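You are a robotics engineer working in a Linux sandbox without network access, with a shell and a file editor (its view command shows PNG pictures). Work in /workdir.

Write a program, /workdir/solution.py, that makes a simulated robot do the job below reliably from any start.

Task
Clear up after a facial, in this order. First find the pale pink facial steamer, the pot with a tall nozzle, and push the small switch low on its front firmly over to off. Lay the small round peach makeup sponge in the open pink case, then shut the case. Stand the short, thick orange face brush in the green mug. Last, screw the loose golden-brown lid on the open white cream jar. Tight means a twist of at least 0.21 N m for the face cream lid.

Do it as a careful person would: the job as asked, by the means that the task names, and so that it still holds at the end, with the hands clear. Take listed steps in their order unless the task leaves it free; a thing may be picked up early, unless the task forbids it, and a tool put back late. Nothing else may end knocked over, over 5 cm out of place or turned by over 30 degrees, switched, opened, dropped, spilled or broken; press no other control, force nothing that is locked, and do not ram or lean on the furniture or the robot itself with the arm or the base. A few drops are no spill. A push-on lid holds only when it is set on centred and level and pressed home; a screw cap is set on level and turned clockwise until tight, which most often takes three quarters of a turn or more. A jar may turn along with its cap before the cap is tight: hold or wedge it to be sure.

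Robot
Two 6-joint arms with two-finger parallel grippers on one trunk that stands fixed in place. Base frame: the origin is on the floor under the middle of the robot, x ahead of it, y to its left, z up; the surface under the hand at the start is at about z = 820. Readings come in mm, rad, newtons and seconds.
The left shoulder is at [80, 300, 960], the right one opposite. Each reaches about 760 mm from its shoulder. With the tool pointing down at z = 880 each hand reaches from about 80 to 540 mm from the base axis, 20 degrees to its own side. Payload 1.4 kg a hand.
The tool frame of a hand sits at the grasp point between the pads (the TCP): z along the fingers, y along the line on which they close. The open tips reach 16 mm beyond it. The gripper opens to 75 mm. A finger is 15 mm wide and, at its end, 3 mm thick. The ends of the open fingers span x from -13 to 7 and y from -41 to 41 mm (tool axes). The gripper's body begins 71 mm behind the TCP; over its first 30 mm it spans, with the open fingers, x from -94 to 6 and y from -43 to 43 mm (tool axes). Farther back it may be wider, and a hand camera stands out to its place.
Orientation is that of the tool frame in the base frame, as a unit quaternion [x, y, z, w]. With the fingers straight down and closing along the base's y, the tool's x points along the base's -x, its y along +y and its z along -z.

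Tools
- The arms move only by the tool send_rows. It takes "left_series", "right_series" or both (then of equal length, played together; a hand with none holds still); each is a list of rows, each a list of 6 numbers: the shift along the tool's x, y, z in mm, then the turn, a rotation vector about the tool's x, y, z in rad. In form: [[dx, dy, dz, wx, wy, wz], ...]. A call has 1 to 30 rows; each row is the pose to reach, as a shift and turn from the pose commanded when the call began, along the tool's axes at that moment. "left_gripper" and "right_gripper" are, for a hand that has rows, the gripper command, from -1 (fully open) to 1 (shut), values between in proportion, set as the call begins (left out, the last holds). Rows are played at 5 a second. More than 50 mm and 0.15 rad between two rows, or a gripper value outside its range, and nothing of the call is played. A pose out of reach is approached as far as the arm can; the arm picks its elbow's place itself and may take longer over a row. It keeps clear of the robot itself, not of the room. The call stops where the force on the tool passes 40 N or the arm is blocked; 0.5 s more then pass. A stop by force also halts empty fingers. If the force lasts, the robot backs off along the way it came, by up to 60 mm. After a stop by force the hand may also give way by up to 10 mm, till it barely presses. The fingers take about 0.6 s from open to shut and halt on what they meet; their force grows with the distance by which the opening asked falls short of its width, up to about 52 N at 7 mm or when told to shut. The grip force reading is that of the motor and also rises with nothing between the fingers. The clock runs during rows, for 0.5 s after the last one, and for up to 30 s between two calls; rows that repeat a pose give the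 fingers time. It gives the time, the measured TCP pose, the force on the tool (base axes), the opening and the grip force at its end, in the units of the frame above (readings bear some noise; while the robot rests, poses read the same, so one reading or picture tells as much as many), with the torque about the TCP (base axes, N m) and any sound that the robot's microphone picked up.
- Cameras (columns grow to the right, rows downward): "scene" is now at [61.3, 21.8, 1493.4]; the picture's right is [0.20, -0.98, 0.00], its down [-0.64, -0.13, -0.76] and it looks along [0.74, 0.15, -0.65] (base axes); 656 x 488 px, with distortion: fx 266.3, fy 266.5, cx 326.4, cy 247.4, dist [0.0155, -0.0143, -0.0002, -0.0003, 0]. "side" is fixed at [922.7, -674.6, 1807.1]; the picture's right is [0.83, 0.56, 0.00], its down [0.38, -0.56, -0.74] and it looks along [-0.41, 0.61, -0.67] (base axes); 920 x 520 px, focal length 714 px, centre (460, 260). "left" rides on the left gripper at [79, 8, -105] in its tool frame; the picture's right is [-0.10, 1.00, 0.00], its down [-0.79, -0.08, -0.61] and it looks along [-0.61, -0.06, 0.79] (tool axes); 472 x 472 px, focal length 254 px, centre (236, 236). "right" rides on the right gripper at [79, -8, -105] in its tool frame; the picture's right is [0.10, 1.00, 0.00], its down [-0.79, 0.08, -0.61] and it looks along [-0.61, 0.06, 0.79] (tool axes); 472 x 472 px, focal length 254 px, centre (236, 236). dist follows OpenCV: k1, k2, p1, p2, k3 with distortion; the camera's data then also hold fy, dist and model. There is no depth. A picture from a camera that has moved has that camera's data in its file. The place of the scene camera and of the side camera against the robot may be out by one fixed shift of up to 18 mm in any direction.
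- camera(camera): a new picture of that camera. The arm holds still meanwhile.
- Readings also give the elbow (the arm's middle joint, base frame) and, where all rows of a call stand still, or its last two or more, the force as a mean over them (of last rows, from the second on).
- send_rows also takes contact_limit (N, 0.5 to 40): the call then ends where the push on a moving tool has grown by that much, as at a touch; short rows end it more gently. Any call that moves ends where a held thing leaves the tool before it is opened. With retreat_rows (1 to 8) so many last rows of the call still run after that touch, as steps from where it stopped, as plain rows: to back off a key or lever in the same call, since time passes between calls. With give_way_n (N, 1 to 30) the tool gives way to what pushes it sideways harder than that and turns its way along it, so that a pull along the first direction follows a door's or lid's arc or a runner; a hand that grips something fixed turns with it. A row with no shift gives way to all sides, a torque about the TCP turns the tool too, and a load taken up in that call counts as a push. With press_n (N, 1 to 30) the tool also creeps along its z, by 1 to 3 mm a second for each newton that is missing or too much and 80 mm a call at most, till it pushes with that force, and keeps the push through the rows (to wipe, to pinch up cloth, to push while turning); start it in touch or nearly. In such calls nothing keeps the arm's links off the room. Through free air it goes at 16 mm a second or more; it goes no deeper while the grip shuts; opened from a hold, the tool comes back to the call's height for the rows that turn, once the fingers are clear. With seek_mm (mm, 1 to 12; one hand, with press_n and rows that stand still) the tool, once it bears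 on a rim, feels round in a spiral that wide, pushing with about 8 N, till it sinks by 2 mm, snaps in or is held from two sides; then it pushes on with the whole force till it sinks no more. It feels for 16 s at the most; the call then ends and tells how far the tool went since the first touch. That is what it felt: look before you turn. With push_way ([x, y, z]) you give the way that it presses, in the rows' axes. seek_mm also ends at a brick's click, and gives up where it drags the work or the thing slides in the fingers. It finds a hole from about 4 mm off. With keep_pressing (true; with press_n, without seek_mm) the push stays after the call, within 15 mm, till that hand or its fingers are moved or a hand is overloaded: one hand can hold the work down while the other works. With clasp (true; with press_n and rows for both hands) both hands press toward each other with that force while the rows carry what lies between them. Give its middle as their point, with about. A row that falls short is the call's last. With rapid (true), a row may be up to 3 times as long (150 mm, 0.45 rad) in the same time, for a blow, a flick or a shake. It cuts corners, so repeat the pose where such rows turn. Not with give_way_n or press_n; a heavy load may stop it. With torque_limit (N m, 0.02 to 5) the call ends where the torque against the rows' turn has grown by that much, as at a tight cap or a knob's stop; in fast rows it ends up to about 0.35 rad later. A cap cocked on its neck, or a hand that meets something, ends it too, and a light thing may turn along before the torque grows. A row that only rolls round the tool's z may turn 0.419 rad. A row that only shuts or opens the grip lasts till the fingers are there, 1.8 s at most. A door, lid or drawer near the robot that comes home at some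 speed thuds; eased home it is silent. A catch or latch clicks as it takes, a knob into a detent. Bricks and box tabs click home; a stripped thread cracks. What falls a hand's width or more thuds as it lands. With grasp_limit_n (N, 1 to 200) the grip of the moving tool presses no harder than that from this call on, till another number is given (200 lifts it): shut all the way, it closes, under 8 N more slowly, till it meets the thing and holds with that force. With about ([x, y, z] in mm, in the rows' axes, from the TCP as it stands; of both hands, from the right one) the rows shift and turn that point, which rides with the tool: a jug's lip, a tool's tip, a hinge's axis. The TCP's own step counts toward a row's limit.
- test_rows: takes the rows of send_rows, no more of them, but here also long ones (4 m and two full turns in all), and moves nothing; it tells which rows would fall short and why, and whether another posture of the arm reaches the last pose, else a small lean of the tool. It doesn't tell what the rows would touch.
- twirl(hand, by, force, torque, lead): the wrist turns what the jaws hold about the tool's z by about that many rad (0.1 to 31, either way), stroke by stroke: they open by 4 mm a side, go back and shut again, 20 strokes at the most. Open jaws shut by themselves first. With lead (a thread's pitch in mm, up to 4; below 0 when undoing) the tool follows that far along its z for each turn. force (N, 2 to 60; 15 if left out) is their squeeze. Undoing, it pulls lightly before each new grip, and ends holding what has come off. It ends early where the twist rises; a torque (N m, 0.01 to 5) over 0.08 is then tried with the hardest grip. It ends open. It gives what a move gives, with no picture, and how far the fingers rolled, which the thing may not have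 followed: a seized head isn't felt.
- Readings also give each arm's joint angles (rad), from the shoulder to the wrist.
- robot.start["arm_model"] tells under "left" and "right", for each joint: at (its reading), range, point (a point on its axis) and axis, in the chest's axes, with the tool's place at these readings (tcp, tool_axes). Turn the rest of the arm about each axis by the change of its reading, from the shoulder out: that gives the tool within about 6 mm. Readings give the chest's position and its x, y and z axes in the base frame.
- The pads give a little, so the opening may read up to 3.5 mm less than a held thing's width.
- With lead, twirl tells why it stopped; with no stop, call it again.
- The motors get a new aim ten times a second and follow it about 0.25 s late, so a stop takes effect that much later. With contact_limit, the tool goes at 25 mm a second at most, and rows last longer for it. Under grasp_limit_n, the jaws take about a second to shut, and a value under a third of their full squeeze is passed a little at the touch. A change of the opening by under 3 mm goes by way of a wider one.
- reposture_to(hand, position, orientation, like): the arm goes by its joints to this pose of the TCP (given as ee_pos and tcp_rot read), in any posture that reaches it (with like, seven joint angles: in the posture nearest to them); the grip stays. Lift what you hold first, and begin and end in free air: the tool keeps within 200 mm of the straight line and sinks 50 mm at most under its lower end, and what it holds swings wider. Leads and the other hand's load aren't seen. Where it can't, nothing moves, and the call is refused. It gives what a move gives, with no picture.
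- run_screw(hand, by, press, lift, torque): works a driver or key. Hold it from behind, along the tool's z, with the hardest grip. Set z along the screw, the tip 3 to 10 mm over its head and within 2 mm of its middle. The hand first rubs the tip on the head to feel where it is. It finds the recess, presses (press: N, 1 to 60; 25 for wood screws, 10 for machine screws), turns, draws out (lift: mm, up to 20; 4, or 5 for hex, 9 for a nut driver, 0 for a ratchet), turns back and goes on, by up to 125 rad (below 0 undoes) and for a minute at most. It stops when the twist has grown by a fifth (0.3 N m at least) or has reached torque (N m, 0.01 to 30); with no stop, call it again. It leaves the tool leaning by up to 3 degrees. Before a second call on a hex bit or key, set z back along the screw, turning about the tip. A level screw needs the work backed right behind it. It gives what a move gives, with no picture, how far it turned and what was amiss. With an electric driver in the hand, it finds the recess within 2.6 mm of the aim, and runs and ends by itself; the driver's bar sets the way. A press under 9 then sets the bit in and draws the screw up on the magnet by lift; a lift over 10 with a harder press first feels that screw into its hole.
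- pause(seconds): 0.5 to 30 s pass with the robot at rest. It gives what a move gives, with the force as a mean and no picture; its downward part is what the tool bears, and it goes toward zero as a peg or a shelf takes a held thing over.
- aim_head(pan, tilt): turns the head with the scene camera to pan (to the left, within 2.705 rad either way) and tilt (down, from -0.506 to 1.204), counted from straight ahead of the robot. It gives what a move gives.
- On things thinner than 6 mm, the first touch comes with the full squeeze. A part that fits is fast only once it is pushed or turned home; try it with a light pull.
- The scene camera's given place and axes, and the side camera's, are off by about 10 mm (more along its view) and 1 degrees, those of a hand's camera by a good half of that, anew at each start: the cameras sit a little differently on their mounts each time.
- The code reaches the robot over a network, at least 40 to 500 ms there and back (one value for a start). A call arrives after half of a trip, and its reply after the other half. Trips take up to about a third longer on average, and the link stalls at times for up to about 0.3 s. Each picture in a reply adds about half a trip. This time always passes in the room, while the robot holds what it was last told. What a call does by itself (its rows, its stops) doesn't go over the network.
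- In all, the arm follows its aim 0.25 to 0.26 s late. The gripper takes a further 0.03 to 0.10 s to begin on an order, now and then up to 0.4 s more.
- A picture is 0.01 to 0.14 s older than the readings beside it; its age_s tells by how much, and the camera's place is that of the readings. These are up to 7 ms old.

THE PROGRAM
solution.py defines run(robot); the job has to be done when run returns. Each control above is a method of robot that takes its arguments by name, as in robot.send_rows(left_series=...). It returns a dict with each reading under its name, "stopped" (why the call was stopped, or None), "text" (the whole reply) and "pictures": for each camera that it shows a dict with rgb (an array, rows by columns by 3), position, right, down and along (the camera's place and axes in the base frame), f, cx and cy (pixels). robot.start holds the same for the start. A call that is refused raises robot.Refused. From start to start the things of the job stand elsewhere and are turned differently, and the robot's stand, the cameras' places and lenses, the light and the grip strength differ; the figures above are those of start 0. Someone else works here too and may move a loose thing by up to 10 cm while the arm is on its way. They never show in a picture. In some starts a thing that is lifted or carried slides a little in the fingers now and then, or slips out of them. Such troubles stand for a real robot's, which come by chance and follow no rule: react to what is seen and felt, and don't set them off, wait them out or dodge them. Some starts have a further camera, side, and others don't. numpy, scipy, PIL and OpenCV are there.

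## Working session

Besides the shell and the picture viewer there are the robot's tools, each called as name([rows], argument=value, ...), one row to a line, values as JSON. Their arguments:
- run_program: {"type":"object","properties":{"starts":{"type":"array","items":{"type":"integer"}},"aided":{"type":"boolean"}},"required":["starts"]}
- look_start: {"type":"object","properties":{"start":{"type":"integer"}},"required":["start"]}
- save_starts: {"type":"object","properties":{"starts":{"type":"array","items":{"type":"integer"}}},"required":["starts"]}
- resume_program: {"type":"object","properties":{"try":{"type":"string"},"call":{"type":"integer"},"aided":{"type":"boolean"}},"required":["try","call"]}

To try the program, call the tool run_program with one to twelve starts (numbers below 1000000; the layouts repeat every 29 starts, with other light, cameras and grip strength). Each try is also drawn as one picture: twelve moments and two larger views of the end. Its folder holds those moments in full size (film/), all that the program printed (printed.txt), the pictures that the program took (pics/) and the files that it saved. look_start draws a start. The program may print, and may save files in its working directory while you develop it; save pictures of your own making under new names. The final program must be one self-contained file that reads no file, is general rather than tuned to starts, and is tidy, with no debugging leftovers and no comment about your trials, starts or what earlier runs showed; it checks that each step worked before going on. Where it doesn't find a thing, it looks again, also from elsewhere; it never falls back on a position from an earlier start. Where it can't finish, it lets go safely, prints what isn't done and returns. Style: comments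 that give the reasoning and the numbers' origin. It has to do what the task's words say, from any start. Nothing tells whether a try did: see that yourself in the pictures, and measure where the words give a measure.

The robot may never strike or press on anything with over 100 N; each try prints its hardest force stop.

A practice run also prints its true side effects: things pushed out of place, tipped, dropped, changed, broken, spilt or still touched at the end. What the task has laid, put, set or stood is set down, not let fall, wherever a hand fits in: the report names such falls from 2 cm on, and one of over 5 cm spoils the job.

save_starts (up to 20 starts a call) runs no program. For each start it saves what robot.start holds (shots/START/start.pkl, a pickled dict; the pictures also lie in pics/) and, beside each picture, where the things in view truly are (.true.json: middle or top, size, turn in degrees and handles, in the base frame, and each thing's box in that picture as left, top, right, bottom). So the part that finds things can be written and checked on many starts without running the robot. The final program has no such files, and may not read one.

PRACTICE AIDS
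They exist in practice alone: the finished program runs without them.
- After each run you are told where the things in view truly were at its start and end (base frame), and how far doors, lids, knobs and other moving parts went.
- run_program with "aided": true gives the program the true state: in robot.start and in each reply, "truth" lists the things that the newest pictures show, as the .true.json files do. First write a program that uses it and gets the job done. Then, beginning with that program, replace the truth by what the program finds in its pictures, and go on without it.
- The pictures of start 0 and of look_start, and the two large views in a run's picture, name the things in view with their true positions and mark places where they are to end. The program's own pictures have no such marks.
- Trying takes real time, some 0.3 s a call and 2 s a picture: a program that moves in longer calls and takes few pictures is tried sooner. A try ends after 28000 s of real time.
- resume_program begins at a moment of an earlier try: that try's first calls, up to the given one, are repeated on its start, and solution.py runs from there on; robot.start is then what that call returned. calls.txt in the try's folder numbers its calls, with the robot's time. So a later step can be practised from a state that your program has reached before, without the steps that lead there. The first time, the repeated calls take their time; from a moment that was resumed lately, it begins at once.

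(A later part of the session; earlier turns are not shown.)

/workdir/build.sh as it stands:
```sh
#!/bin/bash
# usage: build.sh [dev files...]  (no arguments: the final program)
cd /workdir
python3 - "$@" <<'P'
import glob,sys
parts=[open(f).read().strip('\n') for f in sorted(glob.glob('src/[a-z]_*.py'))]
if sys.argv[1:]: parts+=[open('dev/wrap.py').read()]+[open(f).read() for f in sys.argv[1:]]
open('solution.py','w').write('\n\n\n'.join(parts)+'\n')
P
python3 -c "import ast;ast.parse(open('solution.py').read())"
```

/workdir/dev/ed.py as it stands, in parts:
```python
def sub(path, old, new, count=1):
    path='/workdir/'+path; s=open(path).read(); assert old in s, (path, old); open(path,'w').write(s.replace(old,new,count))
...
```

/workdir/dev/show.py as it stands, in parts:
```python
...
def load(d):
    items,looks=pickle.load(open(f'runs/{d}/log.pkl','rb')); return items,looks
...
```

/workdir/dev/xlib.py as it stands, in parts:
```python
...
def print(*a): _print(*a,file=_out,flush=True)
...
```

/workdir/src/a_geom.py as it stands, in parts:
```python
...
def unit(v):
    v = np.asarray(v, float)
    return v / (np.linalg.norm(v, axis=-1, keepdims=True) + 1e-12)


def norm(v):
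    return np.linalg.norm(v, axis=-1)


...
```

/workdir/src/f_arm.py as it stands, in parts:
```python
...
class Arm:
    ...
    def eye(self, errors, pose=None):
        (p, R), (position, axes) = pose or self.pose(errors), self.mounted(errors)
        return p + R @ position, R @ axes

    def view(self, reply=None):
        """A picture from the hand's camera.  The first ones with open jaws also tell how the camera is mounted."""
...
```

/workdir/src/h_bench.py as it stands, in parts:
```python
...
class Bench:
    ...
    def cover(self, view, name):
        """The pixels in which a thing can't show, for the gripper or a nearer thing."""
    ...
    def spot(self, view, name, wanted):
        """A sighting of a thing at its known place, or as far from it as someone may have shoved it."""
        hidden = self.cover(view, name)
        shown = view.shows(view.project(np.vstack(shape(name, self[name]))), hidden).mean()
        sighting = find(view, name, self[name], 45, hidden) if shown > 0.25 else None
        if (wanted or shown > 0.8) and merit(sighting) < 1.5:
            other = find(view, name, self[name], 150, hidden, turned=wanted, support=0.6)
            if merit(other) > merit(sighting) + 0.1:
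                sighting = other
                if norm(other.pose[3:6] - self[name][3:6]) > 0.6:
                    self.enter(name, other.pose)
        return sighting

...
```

```bash
cd /workdir && cat src/j_steps.py src/l_job.py
```

```text
# ------------------------------------------------------------------------------------------------- the steamer

def plan_switch(bench, height):
    """The fingers lie one above the other, the lower tip on the counter and the upper one at a height."""
    azimuth, lean, roll, rise = grid(np.arange(-60, 61, 7.5) * DEG, np.arange(30, 62, 3) * DEG, [-90 * DEG, 90 * DEG],
                                     [0.5, 1.5, 4])
    pose = bench["switch"]
    R = about_z(pose[5]) @ tool_axes(azimuth, lean, roll)
    inward = heading(pose[5])
    out = 55 * unit(np.outer(rise, UP) - inward - R[:, :, 2])
    cost = 3 * (1 - R[:, :, 2] @ inward) + 0.1 * rise
    p = place([-7, 0, 0], pose) + height / 2 * UP - R @ TIP
    obstacles = bench.obstacles("switch") + solids("switch", pose)[1:]
    return min((plan_contact(arm, p, R, out, cost, 8, obstacles, 6, 24, TABLE - 24) for arm in bench.arms),
               key=lambda plan: plan.cost)


def switch_off(bench):
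    """Push the rocker's lower half, which stands out while it is on, till it clicks over.

    It has to be met 7 to 10 mm above the counter, or the steamer slides away first.  The stretched arm cannot hold
    a height that well, so the lower finger glides on the counter and the gap between the fingers sets the height.
    """
    bench.need("switch")
    height = (8.3, 9.3, 7.8)[bench.tries % 3]
    plan = approach(bench, "switch", lambda: plan_switch(bench, height), 12, stops=(1.0, 0.55))
    arm, inward, arm.heard = plan.arm, heading(bench["switch"][5]), ""
    face = aimed(bench, plan, "switch")

    def depth():
        return (arm.pose()[0] - face) @ inward

    arm.jaws(height / abs(plan.R[2, 1]) - 6)  # each fingertip is 3 mm thick
    arm.settle(face - 10 * inward + 6 * UP, plan.R, 3.0)
    arm.play([(face - 10 * inward, plan.R)] * 4, push=np.outer([1, 2, 2.5, 2.5], -UP))
    force = 2.0  # against the friction of the counter and the joints; it grows whenever the tip lags
    while "click" not in arm.heard and depth() < 7 and force < 20:  # the rocker's edge travels 3 mm
        was = depth()
        with suppress(Trouble):  # at this stretch the joints' friction alone can read as a force stop
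            arm.play([(face + (was + step) * inward, plan.R) for step in (1, 2, 3)], push=force * inward - 2.5 * UP)
        force += 1.5 * (depth() < was + 2)
    clicked = "click" in arm.heard  # one that comes later is the rocker falling back
    arm.play([(face + (-12 * inward + 8 * UP) * share, plan.R) for share in (0, 0.5, 1)])
    arm.line(face + plan.out, plan.R)
    arm.rebase()
    # A picture checks the ear: a fit that starts from the right state stays within 3 degrees of it.
    angle = -ROCKER if clicked else ROCKER
    bench.belief.put("switch", np.append(bench["switch"][:6], angle), ON_COUNTER)
    bench.look(arm, "switch")
    sighting = find(bench.view, "switch", np.append(bench["switch"][:6], angle), 20, bench.view.blind)
    if clicked == bool(sighting and abs(sighting.pose[6] - angle) > 5 * DEG):
        raise Trouble("the switch did not go over to off")


# ----------------------------------------------------------------------------------------- the sponge and case

def plan_sponge_drop(bench, arm, grip):
    R, tilt = uprights(grip, orientations(np.arange(-30, 61, 6), np.arange(-30, 31, 10))[0], 35 * DEG)
    k, fall = grid(np.arange(len(R)), [1.0, 9, 17, 26, 35])
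    R, tilt = R[k], tilt[k]
    height = 3 + fall + np.hypot(SPONGE_R * np.sin(tilt), SPONGE_H / 2 * np.cos(tilt))
    p = bench["case"][:3] + np.outer(height, UP) - R @ grip.point(SPONGE_H / 2)
    cost = (tilt / (25 * DEG)) ** 2 + (fall / 14) ** 2
    return plan_contact(arm, p, R, np.outer(np.maximum(48 - fall, 22), UP), cost, 58, bench.obstacles("sponge"), 2, 8)


def pat(bench, spot):
    """Press lightly on a spot over the case with the shut fingertips."""
    R = orientations(np.arange(-20, 56, 5), np.arange(-30, 31, 15))[0]
    plan = min((plan_contact(arm, spot - 6 * UP - R @ TIP, R, np.tile(45 * UP, (len(R), 1)), 1 + R[:, 2, 2], 0,
                             bench.obstacles(), 1, 8) for arm in bench.arms), key=lambda plan: plan.cost)
    if plan.cost == np.inf:
        raise Trouble("there is no way to get a finger at the sponge")
    bench.travel(plan.arm, plan.p + plan.out, plan.R, 0)
    plan.arm.settle(plan.p + 12 * UP, plan.R, 2.0)
    plan.arm.play([(plan.p, plan.R)] * 4, push=np.outer([1, 2, 3, 4], -UP))
    plan.arm.line(plan.p + plan.out, plan.R, 10)


def sponge_inside(bench):
    """Whether the sponge is seen to lie in the case, below its rim.  If it is caught on the rim, it is patted in."""
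    for _ in range(4):
        bench.look(bench.inspect(middle("case", bench["case"]), 90), "case")
        view, case = bench.view, bench["case"]
        walls = np.zeros_like(view.blind)
        paint(walls, hulls(view, "case", case)[0])
        paint(walls, view.project(place(case_ring(CASE_H, 4), case)), 0)
        if (view.eye[0] - place(HINGE, case)) @ attitude(case)[:, 1] > 0:  # seen from behind its lid
            paint(walls, hulls(view, "case", case)[1])
        sighting = find(view, "sponge", np.append(case[:3] + 3 * UP, np.zeros(4)), 40, view.blind | walls,
                        freedom=np.array([30, 30, 15, 0.2, 0.2, 0.01, 0.01]))
        if not sighting:
            return False
        top = max(shape("sponge", sighting.pose)[0], key=lambda point: point[2])
        if top[2] < TABLE + CASE_H + 2:
            return True
        inner = np.array([CASE_L - 16, CASE_W - 16, 60])
        pat(bench, place(np.clip((top - case[:3]) @ attitude(case), -inner, inner), case))
    raise Trouble("the sponge stays on the case's rim")


def stow_sponge(bench):
    bench.need("case")
    if "sponge" in bench.known or not sponge_inside(bench):
        bench.need("sponge")
        if norm(bench["sponge"][:2] - bench["case"][:2]) < CASE_L:  # it showed from elsewhere, and is in there
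            bench.known.remove("sponge")
        else:
            lay_sponge(bench)
    bench.put_away.add("sponge")


def lay_sponge(bench):
    level = orientations(np.arange(0, 56, 5))
    if plan_pick(bench, "sponge", level, plan_sponge_drop).cost > 4.5:
        # No grip suits both places, so it is first brought to where both hands reach it from any side.
        between_arms, any_way = np.array([400.0, 0.0]), orientations(np.arange(-40, 56, 5), np.arange(-16, 17, 8), 6)
        arm = pick(bench, "sponge", any_way, lambda *args: plan_set_down(*args, between_arms))
        set_down(bench, arm, between_arms)
        bench.need("sponge")
    arm = pick(bench, "sponge", level, plan_sponge_drop)
    plan = approach(bench, "case", lambda: plan_sponge_drop(bench, arm, arm.held), stops=(1.0, 0.9))
    arm.settle(aimed(bench, plan, "case") + 0.5 * plan.out, plan.R, 1.5)
    arm.settle(aimed(bench, plan, "case"), plan.R, 1.5)
    release(arm, 59, plan.out)
    if not sponge_inside(bench):
        raise Lost("sponge")


def plan_shut(bench):
    """A fingertip's way from behind the open lid, along its arc, till it lies shut."""
    pose = bench["case"]
    angles = np.append(np.arange(pose[6], 4 * DEG, -8 * DEG), 0)
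    spots = np.array([place(swung([0, -20, 40.5], angle), pose) for angle in angles])
    normals = np.array([attitude(pose) @ rot([-angle, 0, 0])[:, 2] for angle in angles])
    R = orientations(np.arange(-20, 56, 7.5), (-30, -15, 0, 15, 30), 15)[0]
    others, best = bench.obstacles("case"), Plan()

    def touching(arm, R, step):
        """Where the tool is when it touches the lid at one of the angles, and how far its tip then stands off."""
        lid, off = solids("case", np.append(pose[:6], angles[step]))[1:], np.zeros(len(R))
        for _ in range(3):
            p = spots[step] + np.outer(off, normals[step]) - R @ TIP
            off -= np.minimum(clearance(arm, p, R, 0, lid), 0) * 1.3
        return spots[step] + np.outer(off, normals[step]) - R @ TIP, off

    for arm in bench.arms:
        ends = [spots[0] + 15 * normals[0] + 35 * UP, spots[0] + 15 * normals[0], spots[len(spots) // 2], spots[-1]]
        able = R[np.all([arm.reaches(end - R @ TIP, R) for end in ends], 0)]
        if not len(able):
            continue
        p, off = touching(arm, able, 0)
        last = touching(arm, able, -1)[0]
        cost = off / 6 + (1 + able[:, 2, 2]) + 0.3 * (arm in bench.parked) + 0.5 * strain(arm, last, able)
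        cost += cramped(clearance(arm, last, able, 0, others), 8, 25)
        plan = plan_contact(arm, p + 13 * normals[0], able, np.tile(35 * UP, (len(able), 1)), cost, 0,
                            bench.obstacles(), 5, 10)
        if plan.cost < best.cost:
            best, plan.sequel = plan, [touching(arm, plan.R[None], k)[0][0] - plan.p for k in range(len(angles))]
    return best


def shut_case(bench):
    bench.need("case")
    plan = approach(bench, "case", lambda: plan_shut(bench), 0, stops=(1.0, 1.0))
    arm, start, arm.heard = plan.arm, aimed(bench, plan, "case"), ""
    arm.settle(start, plan.R, 2.0)
    arm.play([(start + offset, plan.R) for offset in plan.sequel])
    shut = start + plan.sequel[-1]
    for force in (3, 6, 10, 15):  # its catch takes at about 4 N
        if "click" not in arm.heard:
            arm.play([(shut, plan.R)] * 3, push=-force * UP)
    arm.play([(shut + height * UP, plan.R) for height in (0, 10, 25, 45)])
    bench.belief.put("case", np.append(bench["case"][:6], 0), ON_COUNTER + [0, 0, 0, 0, 0, 0, 0.1])
    if "case" not in bench.look(bench.inspect(middle("case", bench["case"]), 100), "case"):
        bench.known.remove("case")
    if "click" not in arm.heard or bench["case"][6] > 12 * DEG:
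        raise Trouble("the case did not click shut")


# --------------------------------------------------------------------------------------------------- the brush

def plan_brush_drop(bench, arm, grip):
    R, tilt = uprights(grip, orientations(np.arange(-60, 76, 5))[0], 8 * DEG)
    p = bench["mug"][:3] + 5 * UP - R @ grip.point(0) - 55 * R @ grip.axis() * [1, 1, 0]
    return plan_contact(arm, p, R, np.tile(112 * UP, (len(R), 1)), (tilt / (6 * DEG)) ** 2, 36,
                        bench.obstacles("brush"), 3, 12)


def brush_inside(bench):
    """Whether the brush's colour shows in and just over the mug's mouth, and not beside it."""
    bench.look(bench.inspect(place([0, 0, MUG_H], bench["mug"]), 80), "mug")
    view, shares = bench.view, []
    for radius in (MUG_R + 4, MUG_R + 30):
        mouth = np.zeros_like(view.blind)
        ring = view.project(place(lathe([(MUG_H, radius), (HEIGHT["brush"] + 8, radius)]), bench["mug"]))
        paint(mouth, cv2.convexHull(ring.astype(np.float32))[:, 0])
        shares.append((view.colour("brush") * (mouth > view.blind)).sum())
    scale = view.focal[0] / norm(place([0, 0, MUG_H], bench["mug"]) - view.eye[0])
    return shares[0] > max(200 * scale ** 2, 0.8 * shares[1])  # its head alone shows 350 square millimetres


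def stand_brush(bench):
    bench.need("mug")
    if "brush" in bench.known or not brush_inside(bench):
        bench.need("brush")
        arm = pick(bench, "brush", orientations(np.arange(0, 51, 5)), plan_brush_drop)
        plan = approach(bench, "mug", lambda: plan_brush_drop(bench, arm, arm.held), stops=(1.0, 0.97))
        arm.settle(aimed(bench, plan, "mug") + 0.2 * plan.out, plan.R, 3)
        arm.settle(aimed(bench, plan, "mug"), plan.R, 1.5)
        release(arm, 36, 55 * unit(UP - plan.R[:, 2]))
        if not brush_inside(bench):
            raise Lost("brush")
    bench.put_away.add("brush")
# ----------------------------------------------------------------------------------------------------- the job

STEPS = (("switch the steamer off", switch_off), ("lay the sponge in the case", stow_sponge),
         ("shut the case", shut_case), ("stand the brush in the mug", stand_brush),
         ("screw the lid tight on the jar", screw_lid))


def prepare(bench):
    """Find all the things, and have the left hand's camera place them: the head's is up to 25 mm out."""
    if not bench.tries:
        for arm in bench.arms:  # a hand may start right beside a thing, so it first goes up
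            arm.view(bench.robot.start)
            arm.line(arm.pose()[0] + [-30, 0, 120], tool_axes(0.0, 10 * DEG), 30)
    bench.search(*THINGS)
    for name in ("mug", "brush", "jar", "lid", "case", "sponge"):
        if name in bench.known and norm(bench[name][:2] - bench.arms[0].chain.foot[:2]) < 660:
            bench.survey(bench.arms[0], name)


def back_off(bench, trouble):
    """After a mishap: set down what is held, draw the hand away, and forget the place that proved wrong."""
    if isinstance(trouble, Lost):
        bench.known.discard(trouble.name)
    for arm in set(bench.arms) - bench.parked:
        if arm.held:
            set_down(bench, arm, arm.pose()[0])
        else:
            arm.shift(40 * unit(0.5 * UP - arm.pose()[1][:, 2]))
        arm.rebase()


def attempt(bench, step):
    """Try a step up to six times.  Returns what went wrong the last time, or None if it is done."""
    last = None
    for bench.tries in range(6):
        try:
            if last:
                back_off(bench, last)
            return step(bench)
        except (Trouble, bench.robot.Refused) as trouble:
            last = trouble
    with suppress(Trouble, bench.robot.Refused):
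        back_off(bench, last)
    return last


def run(robot):
    bench = Bench(robot)
    attempt(bench, prepare)
    for index, (_, step) in enumerate(STEPS):
        trouble = attempt(bench, step)
        if trouble:
            print(f"Not done: {'; '.join(words for words, _ in STEPS[index:])}.  Stopped because {trouble}.")
            return
    print("All done.")
```

```bash
cd /workdir && cat src/k_lid.py; cat dev/wrap.py dev/full.py dev/sum.py
```

```text
# ----------------------------------------------------------------------------------------------------- the lid
# No second hand fits at the jar, so the hand that turns the lid also holds the jar, by pressing it on the counter.
# The jar then bears 0.008 N m for each newton before it turns along.

TIGHT = 0.21  # N m, from the task
ROLL_FRICTION = 0.05  # N m of the twist reading that the wrist itself takes
TWIST_NOISE = 0.06  # N m; twice the scatter of that friction
FIRM = 36.0  # a press that stays safely under the robot's stop at 40 N
NEAR = 365.0  # the shoulder can give that press up to this far from its axis


def lid_poses(grip, foot, R, turns):
    """Tool poses that hold the lid with its foot at a point, turned clockwise by some angles."""
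    return [(foot - A @ grip.point(0), A) for A in about_z(-np.asarray(turns, float)) @ R]


def free_turn(bench, arm, p, R, foot):
    """For tool poses at the lid, how far they can turn clockwise about the jar's axis, up to 120 degrees."""
    free, going = np.zeros(len(R)), np.arange(len(R))
    for turn in np.arange(10, 121, 10) * DEG:
        A, spots = about_z(-turn) @ R[going], foot + (p[going] - foot) @ about_z(-turn).T
        able = arm.reaches(spots, A)
        if able.any():
            able[able] = clearance(arm, spots[able], A[able], OPEN, bench.obstacles("lid", "jar")) > 12
        going = going[able]
        free[going] = turn
        if not len(going):
            break
    return free


def plan_lid_seat(bench, arm, grip):
    R = uprights(grip, orientations(np.arange(-10, 51, 5))[0], 0)[0]
    seat = bench["jar"][:3] + JAR_H * UP
    R = R[arm.reaches(seat - R @ grip.point(0), R)]
    if not len(R):
        return Plan()
    p = seat - R @ grip.point(0)
    free = free_turn(bench, arm, p, R, seat)
    # The way in starts so far up and out that the camera sees the whole jar past the lid's near edge.
    outward, camera = unit(-R[:, :, 0] * [1, 1, 0]), R @ (arm.mount[0] - grip.point(0))
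    slope = (norm(camera[:, :2]) - LID_R) / np.maximum(camera[:, 2], 1)
    out = 55 * UP + np.maximum(LID_R + NECK_R + 10 - 55 * slope, 0)[:, None] * outward
    cost = cramped(free, 35 * DEG, 100 * DEG) + 2 * (1 + R[:, 2, 2])
    return plan_contact(arm, p, R, out, cost, 70, bench.obstacles("lid", "jar"), 5, 20)


def twist(arm, foot, R, turns, forces):
    """Turn the lid through some angles while pressing it down.  Returns the twist that it bears at the end."""
    turns, forces = np.broadcast_arrays(turns, forces)
    arm.play(lid_poses(arm.held, foot, R, turns), push=np.outer(forces, -UP), at=arm.held.point(0))
    return arm.torque[2] - ROLL_FRICTION


@contextmanager
def on_jar(bench, arm):
    """For work with the lid on the jar.  Whatever happens, the lid is let go there, and then looked at."""
    try:
        yield
    finally:
        if arm.held:
            foot = release(arm, OPEN, 45 * unit(0.5 * UP - arm.pose()[1][:, 2]))
            bench.belief.put("lid", [*foot[:2], TABLE + SUNK, 0, 0, 0, 0], [10, 10, 6, 0.1, 0.1, 0.01, 0.01])
            bench.belief.put("jar", standing(*foot[:2]), ON_COUNTER)
            bench.known = bench.known - {"jar"} | {"lid"}
    if "lid" not in bench.look(arm, "lid") and "lid" not in bench.look(bench.inspect(bench["lid"][:3]), "lid"):
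        raise Lost("lid")


def seat_lid(bench):
    """Set the lid on the jar and give it its first turn.

    The lid has half a millimetre of play on the neck, less than the arm can aim.  So it is tipped, hooked over the
    neck with its low edge, and levelled while it draws the light jar along, which centres the jar under it.
    """
    if bench["lid"][2] < TABLE + 20:  # else an earlier try left it askew on the jar, which it hides
        bench.need("jar")
    arm = pick(bench, "lid", orientations(np.arange(0, 51, 5)), plan_lid_seat)
    bench.known.add("jar")
    plan = approach(bench, "jar", lambda: plan_lid_seat(bench, arm, arm.held), stops=(1.0, 1.0))
    grip, home = arm.held, bench["jar"][:3]
    bench.homes.setdefault("jar", home)
    level = uprights(grip, plan.R[None], 0)[0][0]
    outward = unit(-level[:, 0] * [1, 1, 0])

    def tipped(ahead, height, tilt):
        R = rot(tilt * DEG * np.cross(outward, UP)) @ level
        return home + ahead * outward + (JAR_H + height) * UP - R @ grip.point(0), R

    arm.line(*tipped(-5, 22, 10))
    arm.settle(*tipped(-5, 8, 10))
    arm.settle(*tipped(-5, 1, 10), 1.5, step=2)
    foot = home + 7 * outward + SUNK * UP
    turn = free_turn(bench, arm, *map(np.array, zip(*lid_poses(grip, foot, level, [0]))), foot)[0]
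    with on_jar(bench, arm):
        arm.play([tipped(*row) for row in np.linspace([-5, 1, 10], [3, -1, 10], 6)])
        arm.play([tipped(*row) for row in np.linspace([3, -1, 10], [7, -10, 0], 8)])
        twist(arm, foot, level, 0, [2.5, 5, 7.5, 10])
        twist(arm, foot, level, np.linspace(0, turn, 22), np.linspace(10, 14, 22))
        twist(arm, foot, level, turn, [10, 7, 3, 0])
    if abs(bench["lid"][2] - TABLE - SUNK) > 4 or norm(bench["lid"][3:5]) > 5 * DEG:
        raise Trouble("the lid does not sit down on the jar")
    bench.put_away.add("jar")


def plan_stroke(bench):
    """A grip on the lid from which the hand can turn far and press hard."""
    pose, hold = bench["lid"], HOLDS["lid"]
    axes, leans, _ = orientations(np.arange(0, 46, 5))
    plans = []
    for arm in bench.arms:
        spots = place([0, 0, hold.height], pose) - axes @ hold.pad
        able = arm.reaches(spots, axes)
        if able.any():
            p, R = spots[able], axes[able]
            cost = cramped(free_turn(bench, arm, p, R, pose[:3]), 25 * DEG, 120 * DEG)
            cost += (leans[able] / (10 * DEG) - 1) ** 2 + norm(pose[:2] - arm.chain.foot[:2]) / 50
            plans.append(plan_contact(arm, p, R, 45 * unit(0.5 * UP - R[:, :, 2]), cost, OPEN, bench.obstacles("lid"),
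                                      5, 20))
    return min(plans, key=lambda plan: plan.cost, default=Plan())


def plan_slide(bench, goals):
    """A grip on the lid by which the capped jar can be slid straight to one of some places."""
    pose, hold, obstacles = bench["lid"], HOLDS["lid"], bench.obstacles("lid")
    R = orientations(np.arange(0, 51, 5))[0]
    p, out, best = place([0, 0, hold.height], pose) - R @ hold.pad, 45 * unit(0.5 * UP - R[:, :, 2]), Plan()
    for goal in goals:
        way = np.append(goal[:2] - pose[:2], 0)
        track = pose[:3] + np.outer(np.linspace(0.2, 1, 9), way)
        room = min([solid.distance(track).min() - JAR_R for solid in obstacles] + [50])
        for arm in bench.arms:
            able = arm.reaches(p, R) & arm.reaches(p + way, R) & arm.reaches(p + way + out, R)
            if able.any():
                gap = np.min([clearance(arm, p[able] + t * way, R[able], OPEN, obstacles) for t in (0.3, 0.6, 1)], 0)
                cost = norm(way) / 100 + cramped(room, 8, 50) + cramped(gap, 5, 20) + (1 + R[able, 2, 2])
                plan = plan_contact(arm, p[able], R[able], out[able], cost + strain(arm, p[able] + way, R[able]),
                                    OPEN, obstacles, 5, 20)
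                if plan.cost < best.cost:
                    best, plan.sequel = plan, goal
    return best


def slide_jar(bench, goals):
    plan = take(bench, "lid", lambda: plan_slide(bench, goals))
    p, R = plan.arm.pose()
    with on_jar(bench, plan.arm):
        plan.arm.settle(p + np.append(plan.sequel[:2] - plan.arm.held.pose[:2], 0), R, 4.0, step=7)


def stroke(bench, arm, twists):
    """Press hard on the held lid and turn it in steps, keeping the run of high twists that it has borne."""
    (p, R), foot, force = arm.pose(), arm.held.pose[:3], FIRM - bench.tries
    turns = np.arange(0, free_turn(bench, arm, p[None], R[None], foot)[0] + DEG, 15 * DEG)

    def sunk():  # under this load the arm reads a centimetre too low, and the press has to count from there
        now, axes = arm.pose()
        return np.append(foot[:2], (now + axes @ arm.held.point(0))[2])

    twist(arm, foot, R, 0, np.linspace(5, force, 6))
    twist(arm, sunk(), R, 0, [force] * 2)
    for start, end in zip(turns, turns[1:]):
        torque = twist(arm, sunk(), R, np.linspace(start, end, 5)[1:], force)
        # The free thread takes 0.04 N m.  From its seat on the twist rises by 0.011 a degree, so within three
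        # such steps the jar turns along.
        twists = twists + [torque] if torque > 0.14 else []
        if len(twists) == 3:
            break
    twist(arm, foot, R, end, np.linspace(force - 8, 0, 5))
    return twists


def tighten(bench):
    """Turn the lid stroke by stroke.  Returns the greatest twist at which the jar turned along with it.

    A jar that has begun to creep sideways turns along more easily, so a scant result is bettered with a fresh grip.
    """
    twists, results = [], []
    for _ in range(9):
        arm = take(bench, "lid", lambda: plan_stroke(bench), squeeze=200).arm
        with on_jar(bench, arm):
            twists = stroke(bench, arm, twists)
        if len(twists) == 3:
            results.append(np.mean(twists[1:]))
            if results[-1] > TIGHT + TWIST_NOISE or len(results) == 3:
                return max(results)
            twists = twists[-1:]
    raise Trouble("the lid turns without coming tight")


def screw_lid(bench):
    """Cap the jar, slide it to where the arm can press hardest, tighten it there, and slide it back."""
    bench.need("lid")
    if "jar" not in bench.put_away:
        seat_lid(bench)
    if bench.twist < TIGHT:
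        foot = min((arm.chain.foot for arm in bench.arms), key=lambda foot: norm(bench["lid"][:2] - foot[:2]))
        goals = foot + NEAR * heading(np.arange(-50, 51, 5) * DEG)
        goals[:, 0] = np.maximum(goals[:, 0], bench.front() + JAR_R + 25)
        cost = norm(goals[:, :2] - bench["lid"][:2]) + 6 * norm(goals[:, :2] - foot[:2])
        goals = goals[np.argsort(cost)[:7 + 3 * bench.tries]]
        gain = norm(bench["lid"][:2] - foot[:2]) - norm(goals[0][:2] - foot[:2])
        if gain > 15 and plan_slide(bench, goals).cost < np.inf:
            slide_jar(bench, goals)
        bench.twist = tighten(bench)
    if norm(bench["lid"][:2] - bench.homes["jar"][:2]) > 20:
        slide_jar(bench, [bench.homes["jar"]])
    if bench.twist < TIGHT:
        raise Trouble(f"the jar turns along at {bench.twist:.2f} N m")

# ==== development wrapper
import pickle, time as _time, traceback
np.set_printoptions(suppress=True, precision=1, linewidth=220)
_out = open('out.txt', 'w')
def note(*a): print(*[str(x).replace('\n', ' | ') for x in a], file=_out, flush=True)
class _Log:
    def __init__(s, robot):
        s.r = robot; s.items = [('start', {}, robot.start)]; s.start = robot.start; s.Refused = robot.Refused; s.n = 0
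    def __getattr__(s, name):
        f = getattr(s.r, name)
        def g(**k):
            out = f(**k); s.n += 1; s.items.append((name, k, out))
            extra = {a: b for a, b in out.items() if 'sound' in a or 'heard' in a or 'reach' in a or 'short' in a}
            if out.get('stopped') or extra: note(f'#{s.n}', name, 'STOPPED', out.get('stopped'), extra)
            return out
        return g
_looks = []
_absorb, _learn, _find, _look = Belief.absorb, Bench.learn, find, Bench.look
_found = []
def find(view, name, *a, **k):
    s = _find(view, name, *a, **k)
    if s: s.sup0 = s.support
    _found.append((name, s, view.eye)); return s
def _learn2(self, view, camera, eye_of, wanted, lost):
    before = {n: self[n] for n in self.known}
    seen = _learn(self, view, camera, eye_of, wanted, lost)
    _looks.append(dict(n=self.robot.n, tints=sum([a.tints[:-1] for a in self.arms if a.side == camera], []), camera=camera, eye=view.eye, blind=np.packbits(view.blind), found=[(n, s and s.pose, s and (s.overlap, s.sup0), e, s and s.pixels[s.weight > .3]) for n, s, e in _found], belief={n: self[n] for n in self.known}))
    txt = ' '.join(f"{n}:{s.overlap:.2f}/{s.sup0:.2f}" + (f"/{norm(self[n][:3] - before[n][:3]):.1f}" if n in before else '') if s else f"{n}:-" for n, s, e in _found); _found.clear()
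    note(f'#{self.robot.n} look', camera, wanted if camera != 'scene' else '', txt)
    for a in self.arms:
        if a.held and a.side == camera: note('    held', a.held.point(HOLDS[a.held.name].height), np.degrees(np.arcsin(a.held.axis()[:2])), 'w', a.width)
    return seen
Bench.learn = _learn2
def _absorb2(self, camera, eye_of, sightings, sure):
    before = {s.name: (self[s.name].copy(), self.spread(s.name)[:2].max()) for s in sightings}
    m = _absorb(self, camera, eye_of, sightings, sure)
    if len(m) < len(sightings): note('    DROPPED', [s.name for s in sightings if s not in m])
    far = [n for n, (p, sp) in before.items() if norm(self[n][:2] - p[:2]) > max(12, 3 * sp)]
    if far: note('    MOVED', far)
    return m
Belief.absorb = _absorb2
_travel = Bench.travel
def _travel2(self, arm, p, R, width=None):
    note(f'#{self.robot.n} travel', arm.side, p, 'q', np.degrees(arm.chain.solve(p, R)).round(), 'lean', round(math.degrees(math.acos(-R[2, 2])))); return _travel(self, arm, p, R, width)
Bench.travel = _travel2
_settle = Arm.settle
def _settle2(self, p, R, *a, **k):
    n = self.robot.n; r = _settle(self, p, R, *a, **k); q, A = self.pose()
    note(f'#{self.robot.n} settle {self.robot.n - n}x', p, 'err', q - p, np.degrees(rotvec(A @ R.T)), 'F', self.force); return r
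Arm.settle = _settle2
def truth_of(robot, *names):
    for nm, k, r in robot.items[::-1]:
        if 'truth' in r:
            T = {t['name']: t for t in r['truth'] if 'centre' in t}
            return [(T[k]['centre'], T[k].get('yaw'), T[k].get('tilt')) if k in T else None for k in names]
_play = Arm.play
def _play2(self, poses, width=None, push=None, at=TIP):
    _play(self, poses, width, push, at)
    if push is not None and not self.held:
        T = [t for nm, k, r in self.robot.items[-1:] for t in r.get('truth', []) if t['name'] == 'steamer switch']
        note(f'#{self.robot.n} push', np.reshape(push, (-1, 3))[-1], 'lag', self.pose()[0] - poses[-1][0], 'tip', self.pose()[0] + self.pose()[1] @ TIP, T and (T[0]['pivot'], T[0]['now']))
    if self.held and self.held.name == 'lid' and len(poses) and (push is not None or (self.pose()[0] + self.pose()[1] @ self.held.point(0))[2] < TABLE + 49):
        p, R = self.pose(); T = truth_of(self.robot, 'face cream lid', 'face cream jar'); r = self.robot.items[-1][2]
        note(f'#{self.robot.n} lid', None if push is None else -np.ravel(push)[-1], p + R @ self.held.point(0), 'F', np.array(r.get(self.side + '_mean force', self.force)), 'Tz', self.torque[2], 'w', self.width, 'gap', np.degrees(self.aim - self.q).round(2).tolist(), T and [t and (*map(int, t[0]), int(t[1]), t[2]) for t in T], T and all(T) and round((T[0][1] - T[1][1]) % 360))
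Arm.play = _play2
_attempt, _back_off = attempt, back_off
def attempt(bench, step):
    note('=====', step.__name__, f'#{bench.robot.n}'); return _attempt(bench, step)
def back_off(bench, trouble):
    note('!!!!!', f'#{bench.robot.n}', repr(trouble), [f.name for f in traceback.extract_tb(trouble.__traceback__)][1:]); print('!', bench.robot.n, str(trouble)[:50]); return _back_off(bench, trouble)
def _noted(f):
    def g(*a, **k):
        r = f(*a, **k); note('   ', f.__name__, '->', r); return r
    return g
tighten, sponge_inside, brush_inside = map(_noted, (tighten, sponge_inside, brush_inside))
def _wrap(main):
    def run(robot):
        robot = _Log(robot)
        try: main(robot)
        except Exception: note(traceback.format_exc()[-900:]); print(traceback.format_exc()[-200:])
        finally:
            note('cpu', _time.process_time())
            pickle.dump((robot.items, _looks), open('log.pkl', 'wb'))
    return run
run = _wrap(run)
import re,glob,sys,pickle,numpy as np
for d in sorted(sum([glob.glob(f'runs/{p}_*') for p in sys.argv[1:]],[])):
    txt=open(d+'/out.txt').read(); tot=None; last=None
    for l in txt.split('\n'):
        m=re.match(r'#\d+ lid (\S+) .* (\d+)$',l.strip())
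        if m and m[1]!='None':
            rel=int(m[2]); tot=0 if tot is None else tot+(last-rel+20)%360-20; last=rel
    ev=[l.strip()[:70] for l in txt.split('\n') if re.search('!!!!!|MOVED|DROPPED|STOPPED s',l)]
    print(d[5:],'turn',tot,'tw',[x[:5] for x in re.findall(r'tighten -> (\S+)',txt)],'cpu',re.findall(r'cpu (\d+)',txt),ev)
```

```bash
cd /workdir && cat dev/ed.py dev/show.py; grep -n "MOVED\|DROPPED" -A1 runs/02[45]_*/out.txt | cut -c1-220; python3 - <<'P'
import pickle,numpy as np,glob
items,looks=pickle.load(open('runs/025_start78/log.pkl','rb'))
for L in looks:
    if 30<L['n']<90:
        e=L['eye'][0]
        print(L['n'],L['camera'],{n:(round(float(np.degrees(np.arcsin((e-p[:3])[2]/np.linalg.norm(e-p[:3]))))),round(float(np.linalg.norm(e-p[:3])))) for n,p,_,_,_ in L['found'] if p is not None and n!='sponge'})
P
```

```text
def sub(path, old, new, count=1):
    path='/workdir/'+path; s=open(path).read(); assert old in s, (path, old); open(path,'w').write(s.replace(old,new,count))
def cut(path, a, b, new):
    path='/workdir/'+path; s=open(path).read(); i=s.index(a); j=s.index(b,i) if b else len(s); open(path,'w').write(s[:i]+new+s[j:])
from lib import *
def load(d):
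    items,looks=pickle.load(open(f'runs/{d}/log.pkl','rb')); return items,looks
def view_of(items,lk):
    r=items[lk['n']][2]; v=View(r['pictures'][lk['camera']]); v.eye=lk['eye']
    v.blind=np.unpackbits(lk['blind']).reshape(v.rgb.shape[:2]) if lk['blind'].size*8==v.blind.size else v.blind
    v.balance(list(lk.get("tints",[]))); return v
if __name__=='__main__':
    items,looks=load(sys.argv[1]); ims=[]
    for lk in looks:
        if str(lk['n']) in sys.argv[3:] or len(sys.argv)==3:
            v=view_of(items,lk); n=sys.argv[2]
            if n=='all': im=draw(v,[Fake(k,p) for k,p in lk['belief'].items() if ((np.vstack(shape(k,p))-v.eye[0])@v.eye[1][:,2]).min()>10],1)
            else:
                if n not in lk['belief'] or not v.shows(v.project(middle(n,lk['belief'][n])),v.blind*0): continue
                s=Fake(n,lk['belief'][n])
                for f in lk['found']:
                    if f[0]==n and f[1] is not None: s.pixels=f[4]; s.weight=np.ones(len(f[4]))
                im=crop(v,s,380,14)
            cv2.putText(im,str(lk['n']),(5,18),0,.6,(0,0,255),2); ims.append(im)
    mont(ims,'v/a.png',4)
runs/024_start71/out.txt:40:    DROPPED ['jar']
runs/024_start71/out.txt-41-#55 look right ('case',) sponge:0.97/0.82 brush:0.95/1.00/0.4 case:0.98/0.76/0.3 jar:0.58/0.58/0.3 lid:0.96/1.00/0.3
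--
runs/025_start78/out.txt:32:    DROPPED ['switch']
runs/025_start78/out.txt:33:    DROPPED ['jar', 'switch']
runs/025_start78/out.txt-34-#40 look right ('sponge',) jar:0.76/0.76/0.8 sponge:0.98/1.00/2.7 switch:0.87/0.58/1.0 switch:-
--
runs/025_start78/out.txt:36:    MOVED ['jar']
runs/025_start78/out.txt:37:    DROPPED ['switch']
runs/025_start78/out.txt:38:    MOVED ['jar']
runs/025_start78/out.txt-39-#46 look right ('sponge',) jar:0.84/0.84/17.9 sponge:0.98/0.99/1.8 switch:0.87/0.59/1.9 switch:-
--
runs/025_start78/out.txt:58:    MOVED ['jar']
runs/025_start78/out.txt-59-#82 look right ('case',) sponge:0.98/0.96 case:0.99/0.97/1.0 jar:0.91/0.91/18.0 lid:0.95/1.00/1.7 switch:0.85/0.72/3.3
--
runs/025_start78/out.txt:87:    DROPPED ['jar']
runs/025_start78/out.txt-88-#119 look left ('lid',) case:0.98/0.93/0.6 jar:0.63/0.63/0.9 jar:0.63/0.63/0.9 lid:0.98/1.00/0.8 switch:0.79/0.83/1.1
--
runs/025_start82/out.txt:11:    DROPPED ['jar']
runs/025_start82/out.txt-12-#17 look left ('lid',) case:0.99/0.98/1.6 jar:0.73/0.73/0.1 lid:0.97/0.99/0.9 sponge:0.87/1.00/1.1
--
runs/025_start84/out.txt:86:    MOVED ['jar']
runs/025_start84/out.txt-87-#115 look left ('jar',) lid:0.98/1.00 case:0.99/1.00/0.1 jar:- jar:0.89/0.89/61.7 switch:0.83/0.89/0.2
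33 left {'jar': (76, 128), 'switch': (38, 199)}
38 right {'switch': (28, 453), 'jar': (27, 447), 'lid': (39, 318)}
40 right {'jar': (20, 285), 'switch': (15, 341)}
46 right {'jar': (15, 267), 'switch': (11, 322)}
60 right {'case': (66, 288), 'lid': (46, 369)}
63 right {'case': (51, 194)}
67 right {'case': (51, 185)}
79 right {'case': (72, 285), 'lid': (40, 426)}
82 right {'case': (54, 272), 'jar': (25, 527), 'lid': (32, 420), 'switch': (21, 615)}
86 right {'case': (54, 273), 'jar': (25, 531), 'lid': (32, 420), 'switch': (21, 612)}
```

```bash
cd /workdir && python3 - <<'P'
import sys; sys.path.insert(0,'dev')
from ed import *
sub('src/h_bench.py','''        hidden = self.cover(view, name)
        shown =''','''        if not wanted and unit(view.eye[0] - self[name][:3])[2] < 0.35:
            return None  # seen from under 20 degrees, its distance hangs on a pixel
        hidden = self.cover(view, name)
        shown =''')
P
for d in runs/02[45]_*; do echo $d; grep " held " $d/out.txt | awk '{$1=$1};1' | cut -c1-60 | paste -sd'|' | cut -c1-330; done
```

```text
runs/024_start19
held [2.4 0. 8. ] [-44.9 0.4] w 39.8|held [2.4 0. 8. ] [-44.9 0.4] w 39.8|held [-2. -0.2 3. ] [-25.7 -2.2] w 19.9|held [-1.9 -0.2 2.9] [-25.6 -2.2] w 19.9|held [-4.5 -0.2 11.4] [-10. 0.1] w 58.2|held [-4.5 -0.2 11.3] [-10. 0.1] w 58.2
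runs/024_start45
held [-0.4 0. 7.2] [-45.3 -0.2] w 36.5|held [-0.4 0. 7.2] [-45.3 -0.2] w 36.5|held [-0.4 0. 7.2] [-45.3 -0.2] w 36.5|held [-5.9 0. 0.2] [-31.3 -0.1] w 19.8|held [-6.4 0. 0.4] [-31.8 -0.1] w 19.8|held [-6.1 0. -0.1] [-31.6 -0.2] w 19.8|held [-4.7 0.3 -0.5] [-30.5 0.1] w 19.8|held [ 2.3 0.1 14.4] [-10.2 0.9] w 60.0|held [ 2.3 0. 1
runs/024_start71
held [-2.6 -0. 6.4] [-44.7 -0.1] w 37.4|held [-2.6 -0. 6.4] [-44.7 -0.1] w 37.4|held [-2.6 -0. 6.4] [-44.7 -0.1] w 37.4|held [-4.4 -0.1 3.2] [-41.2 0.1] w 20.2|held [-4.3 -0.1 3.4] [-41.1 0.1] w 20.2|held [ 3.7 -0.1 10.1] [-15.2 0.3] w 59.2|held [ 3.8 -0.1 10. ] [-15.2 0.2] w 59.2
runs/024_start72
held [ 3.4 -0. 5.9] [-40.5 -0.1] w 39.0|held [ 3.4 -0. 5.9] [-40.5 -0.1] w 39.0|held [ 3.4 -0. 5.9] [-40.5 -0.1] w 39.0|held [-2.7 -0. -1.6] [-21.6 0.7] w 19.8|held [-3.1 -0.1 -1.4] [-21.7 0.7] w 19.8|held [ 0.8 -0.1 10. ] [-24.4 0.2] w 60.2|held [ 1. -0. 9.7] [-24.5 0.1] w 60.2
runs/024_start75
held [7.6 0. 8.2] [-36.1 0.1] w 30.1|held [7.6 0. 8.2] [-36.1 0.1] w 30.1|held [-3. -0.2 0.6] [-25.3 -0.2] w 20.2|held [-2.4 -0.3 0. ] [-25. -0.2] w 20.2|held [ 0.6 -0.2 9.2] [-29.7 0.3] w 59.9|held [ 0.8 -0.2 8.8] [-29.8 0.4] w 59.9
runs/024_start76
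held [-0.1 0. 6. ] [-44.8 -0.1] w 39.3|held [-0.1 0. 6. ] [-44.8 -0.1] w 39.3|held [-0.1 0. 6. ] [-44.8 -0.1] w 39.3|held [-2.3 0.1 2.9] [-24.9 -0. ] w 20.0|held [-2.3 0.1 2.8] [-24.9 -0.1] w 20.0|held [-1.9 -0.1 10.7] [-9.7 -0.1] w 60.1|held [-2.1 -0.2 11. ] [-9.4 -0.1] w 60.1
runs/025_start109
held [-1.9 -0. 4. ] [-34.4 0.2] w 39.5|held [-1.9 -0. 4. ] [-34.4 0.2] w 39.5|held [-2.4 -0.2 0.3] [-19.5 0.4] w 19.8|held [-2.1 -0.2 0. ] [-19.4 0.4] w 19.8|held [-0.9 -0.3 10.9] [-9.8 0.3] w 60.0|held [-0.9 -0.3 10.9] [-9.7 0.3] w 60.0
runs/025_start23
held [3.4 0. 6.6] [-50.3 -0.5] w 37.5|held [3.4 0. 6.6] [-50.3 -0.5] w 37.5|held [3.4 0. 6.6] [-50.3 -0.5] w 37.5|held [-4. -0.4 1.6] [-30.5 -0.9] w 19.8|held [-4.2 -0.4 1.8] [-30.7 -0.9] w 19.8|held [ 2.8 -0.2 10.2] [-35.6 -0. ] w 59.8|held [ 2.8 -0.2 10.2] [-35.6 -0. ] w 59.8
runs/025_start78
held [-0.5 -0. 5.7] [-40. 0.3] w 40.0|held [-0.5 -0. 5.7] [-40. 0.3] w 40.0|held [-0.5 -0. 5.7] [-40. 0.3] w 40.0|held [-0.6 -0.1 0.3] [-19.6 0.1] w 19.8|held [-0.6 -0.2 0.3] [-19.6 0.1] w 19.8|held [ 2.3 -0.2 10.5] [-35.1 -0. ] w 59.8|held [ 2.6 -0.1 10.1] [-35. -0.1] w 59.8
runs/025_start79
held [-2.5 -0. 6.2] [-44.6 0.2] w 39.0|held [-2.5 -0. 6.2] [-44.6 0.2] w 39.0|held [-10.2 -0.4 0.6] [-42.9 -0.6] w 19.8|held [-11.6 -0.6 1.4] [-44.4 -0.8] w 19.8|held [ 0.5 -0.2 10.9] [-9.5 -0.7] w 60.0|held [ 0.6 -0.2 10.8] [-9.4 -0.7] w 60.0
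runs/025_start82
held [2.9 0. 8.4] [-30.3 0.4] w 39.4|held [2.9 0. 8.4] [-30.3 0.4] w 39.4|held [-4.3 0.1 1.8] [-30.3 -0. ] w 20.0|held [-4.2 0.2 1.7] [-30.2 0. ] w 20.0|held [-0.8 0.1 15.4] [-9.7 0.3] w 57.6|held [-0.8 0.1 15.4] [-9.7 0.3] w 57.6
runs/025_start83
held [ 3.4 -0. 9.4] [-35.2 0.2] w 36.7|held [ 3.4 -0. 9.4] [-35.2 0.2] w 36.7|held [-9. -0. 2.8] [-39.9 0.4] w 19.7|held [-8.9 0. 2.7] [-39.8 0.4] w 19.7|held [ 1.6 0.2 10.7] [-35.8 0.3] w 59.7|held [ 1.9 0.2 10.3] [-35.8 0.1] w 59.7
runs/025_start84
held [2.6 0. 6.3] [-34.9 0.4] w 38.4|held [4. 3.7 7.6] [-34.9 0.4] w 38.4|held [-3.3 0.1 -0.7] [-19.5 -0.4] w 19.6|held [-3. 0.1 -0.9] [-19.3 -0.5] w 19.6|held [-1. 0.1 11. ] [-9.8 0.3] w 58.9|held [-0.9 0.1 10.9] [-9.9 0.3] w 58.9|held [-1. 0. 11.1] [-9.7 0.1] w 58.9|held [-1. -0. 11.1] [-9.7 0.1] w 58.9
runs/025_start88
held [ 2.3 -0. 7.4] [-30.4 -0.4] w 36.6|held [ 2.3 -0. 7.4] [-30.4 -0.4] w 36.6|held [-2.2 0.1 2.4] [-39.9 -0.7] w 20.1|held [-2.5 0. 2.8] [-39.9 -0.8] w 20.1|held [ 3.5 -0. 10.6] [-25.3 0.1] w 59.7|held [ 3.5 -0. 10.6] [-25.3 0.1] w 59.7
```

```bash
cd /workdir && ./build.sh dev/full.py
```

```text
(no output)
```

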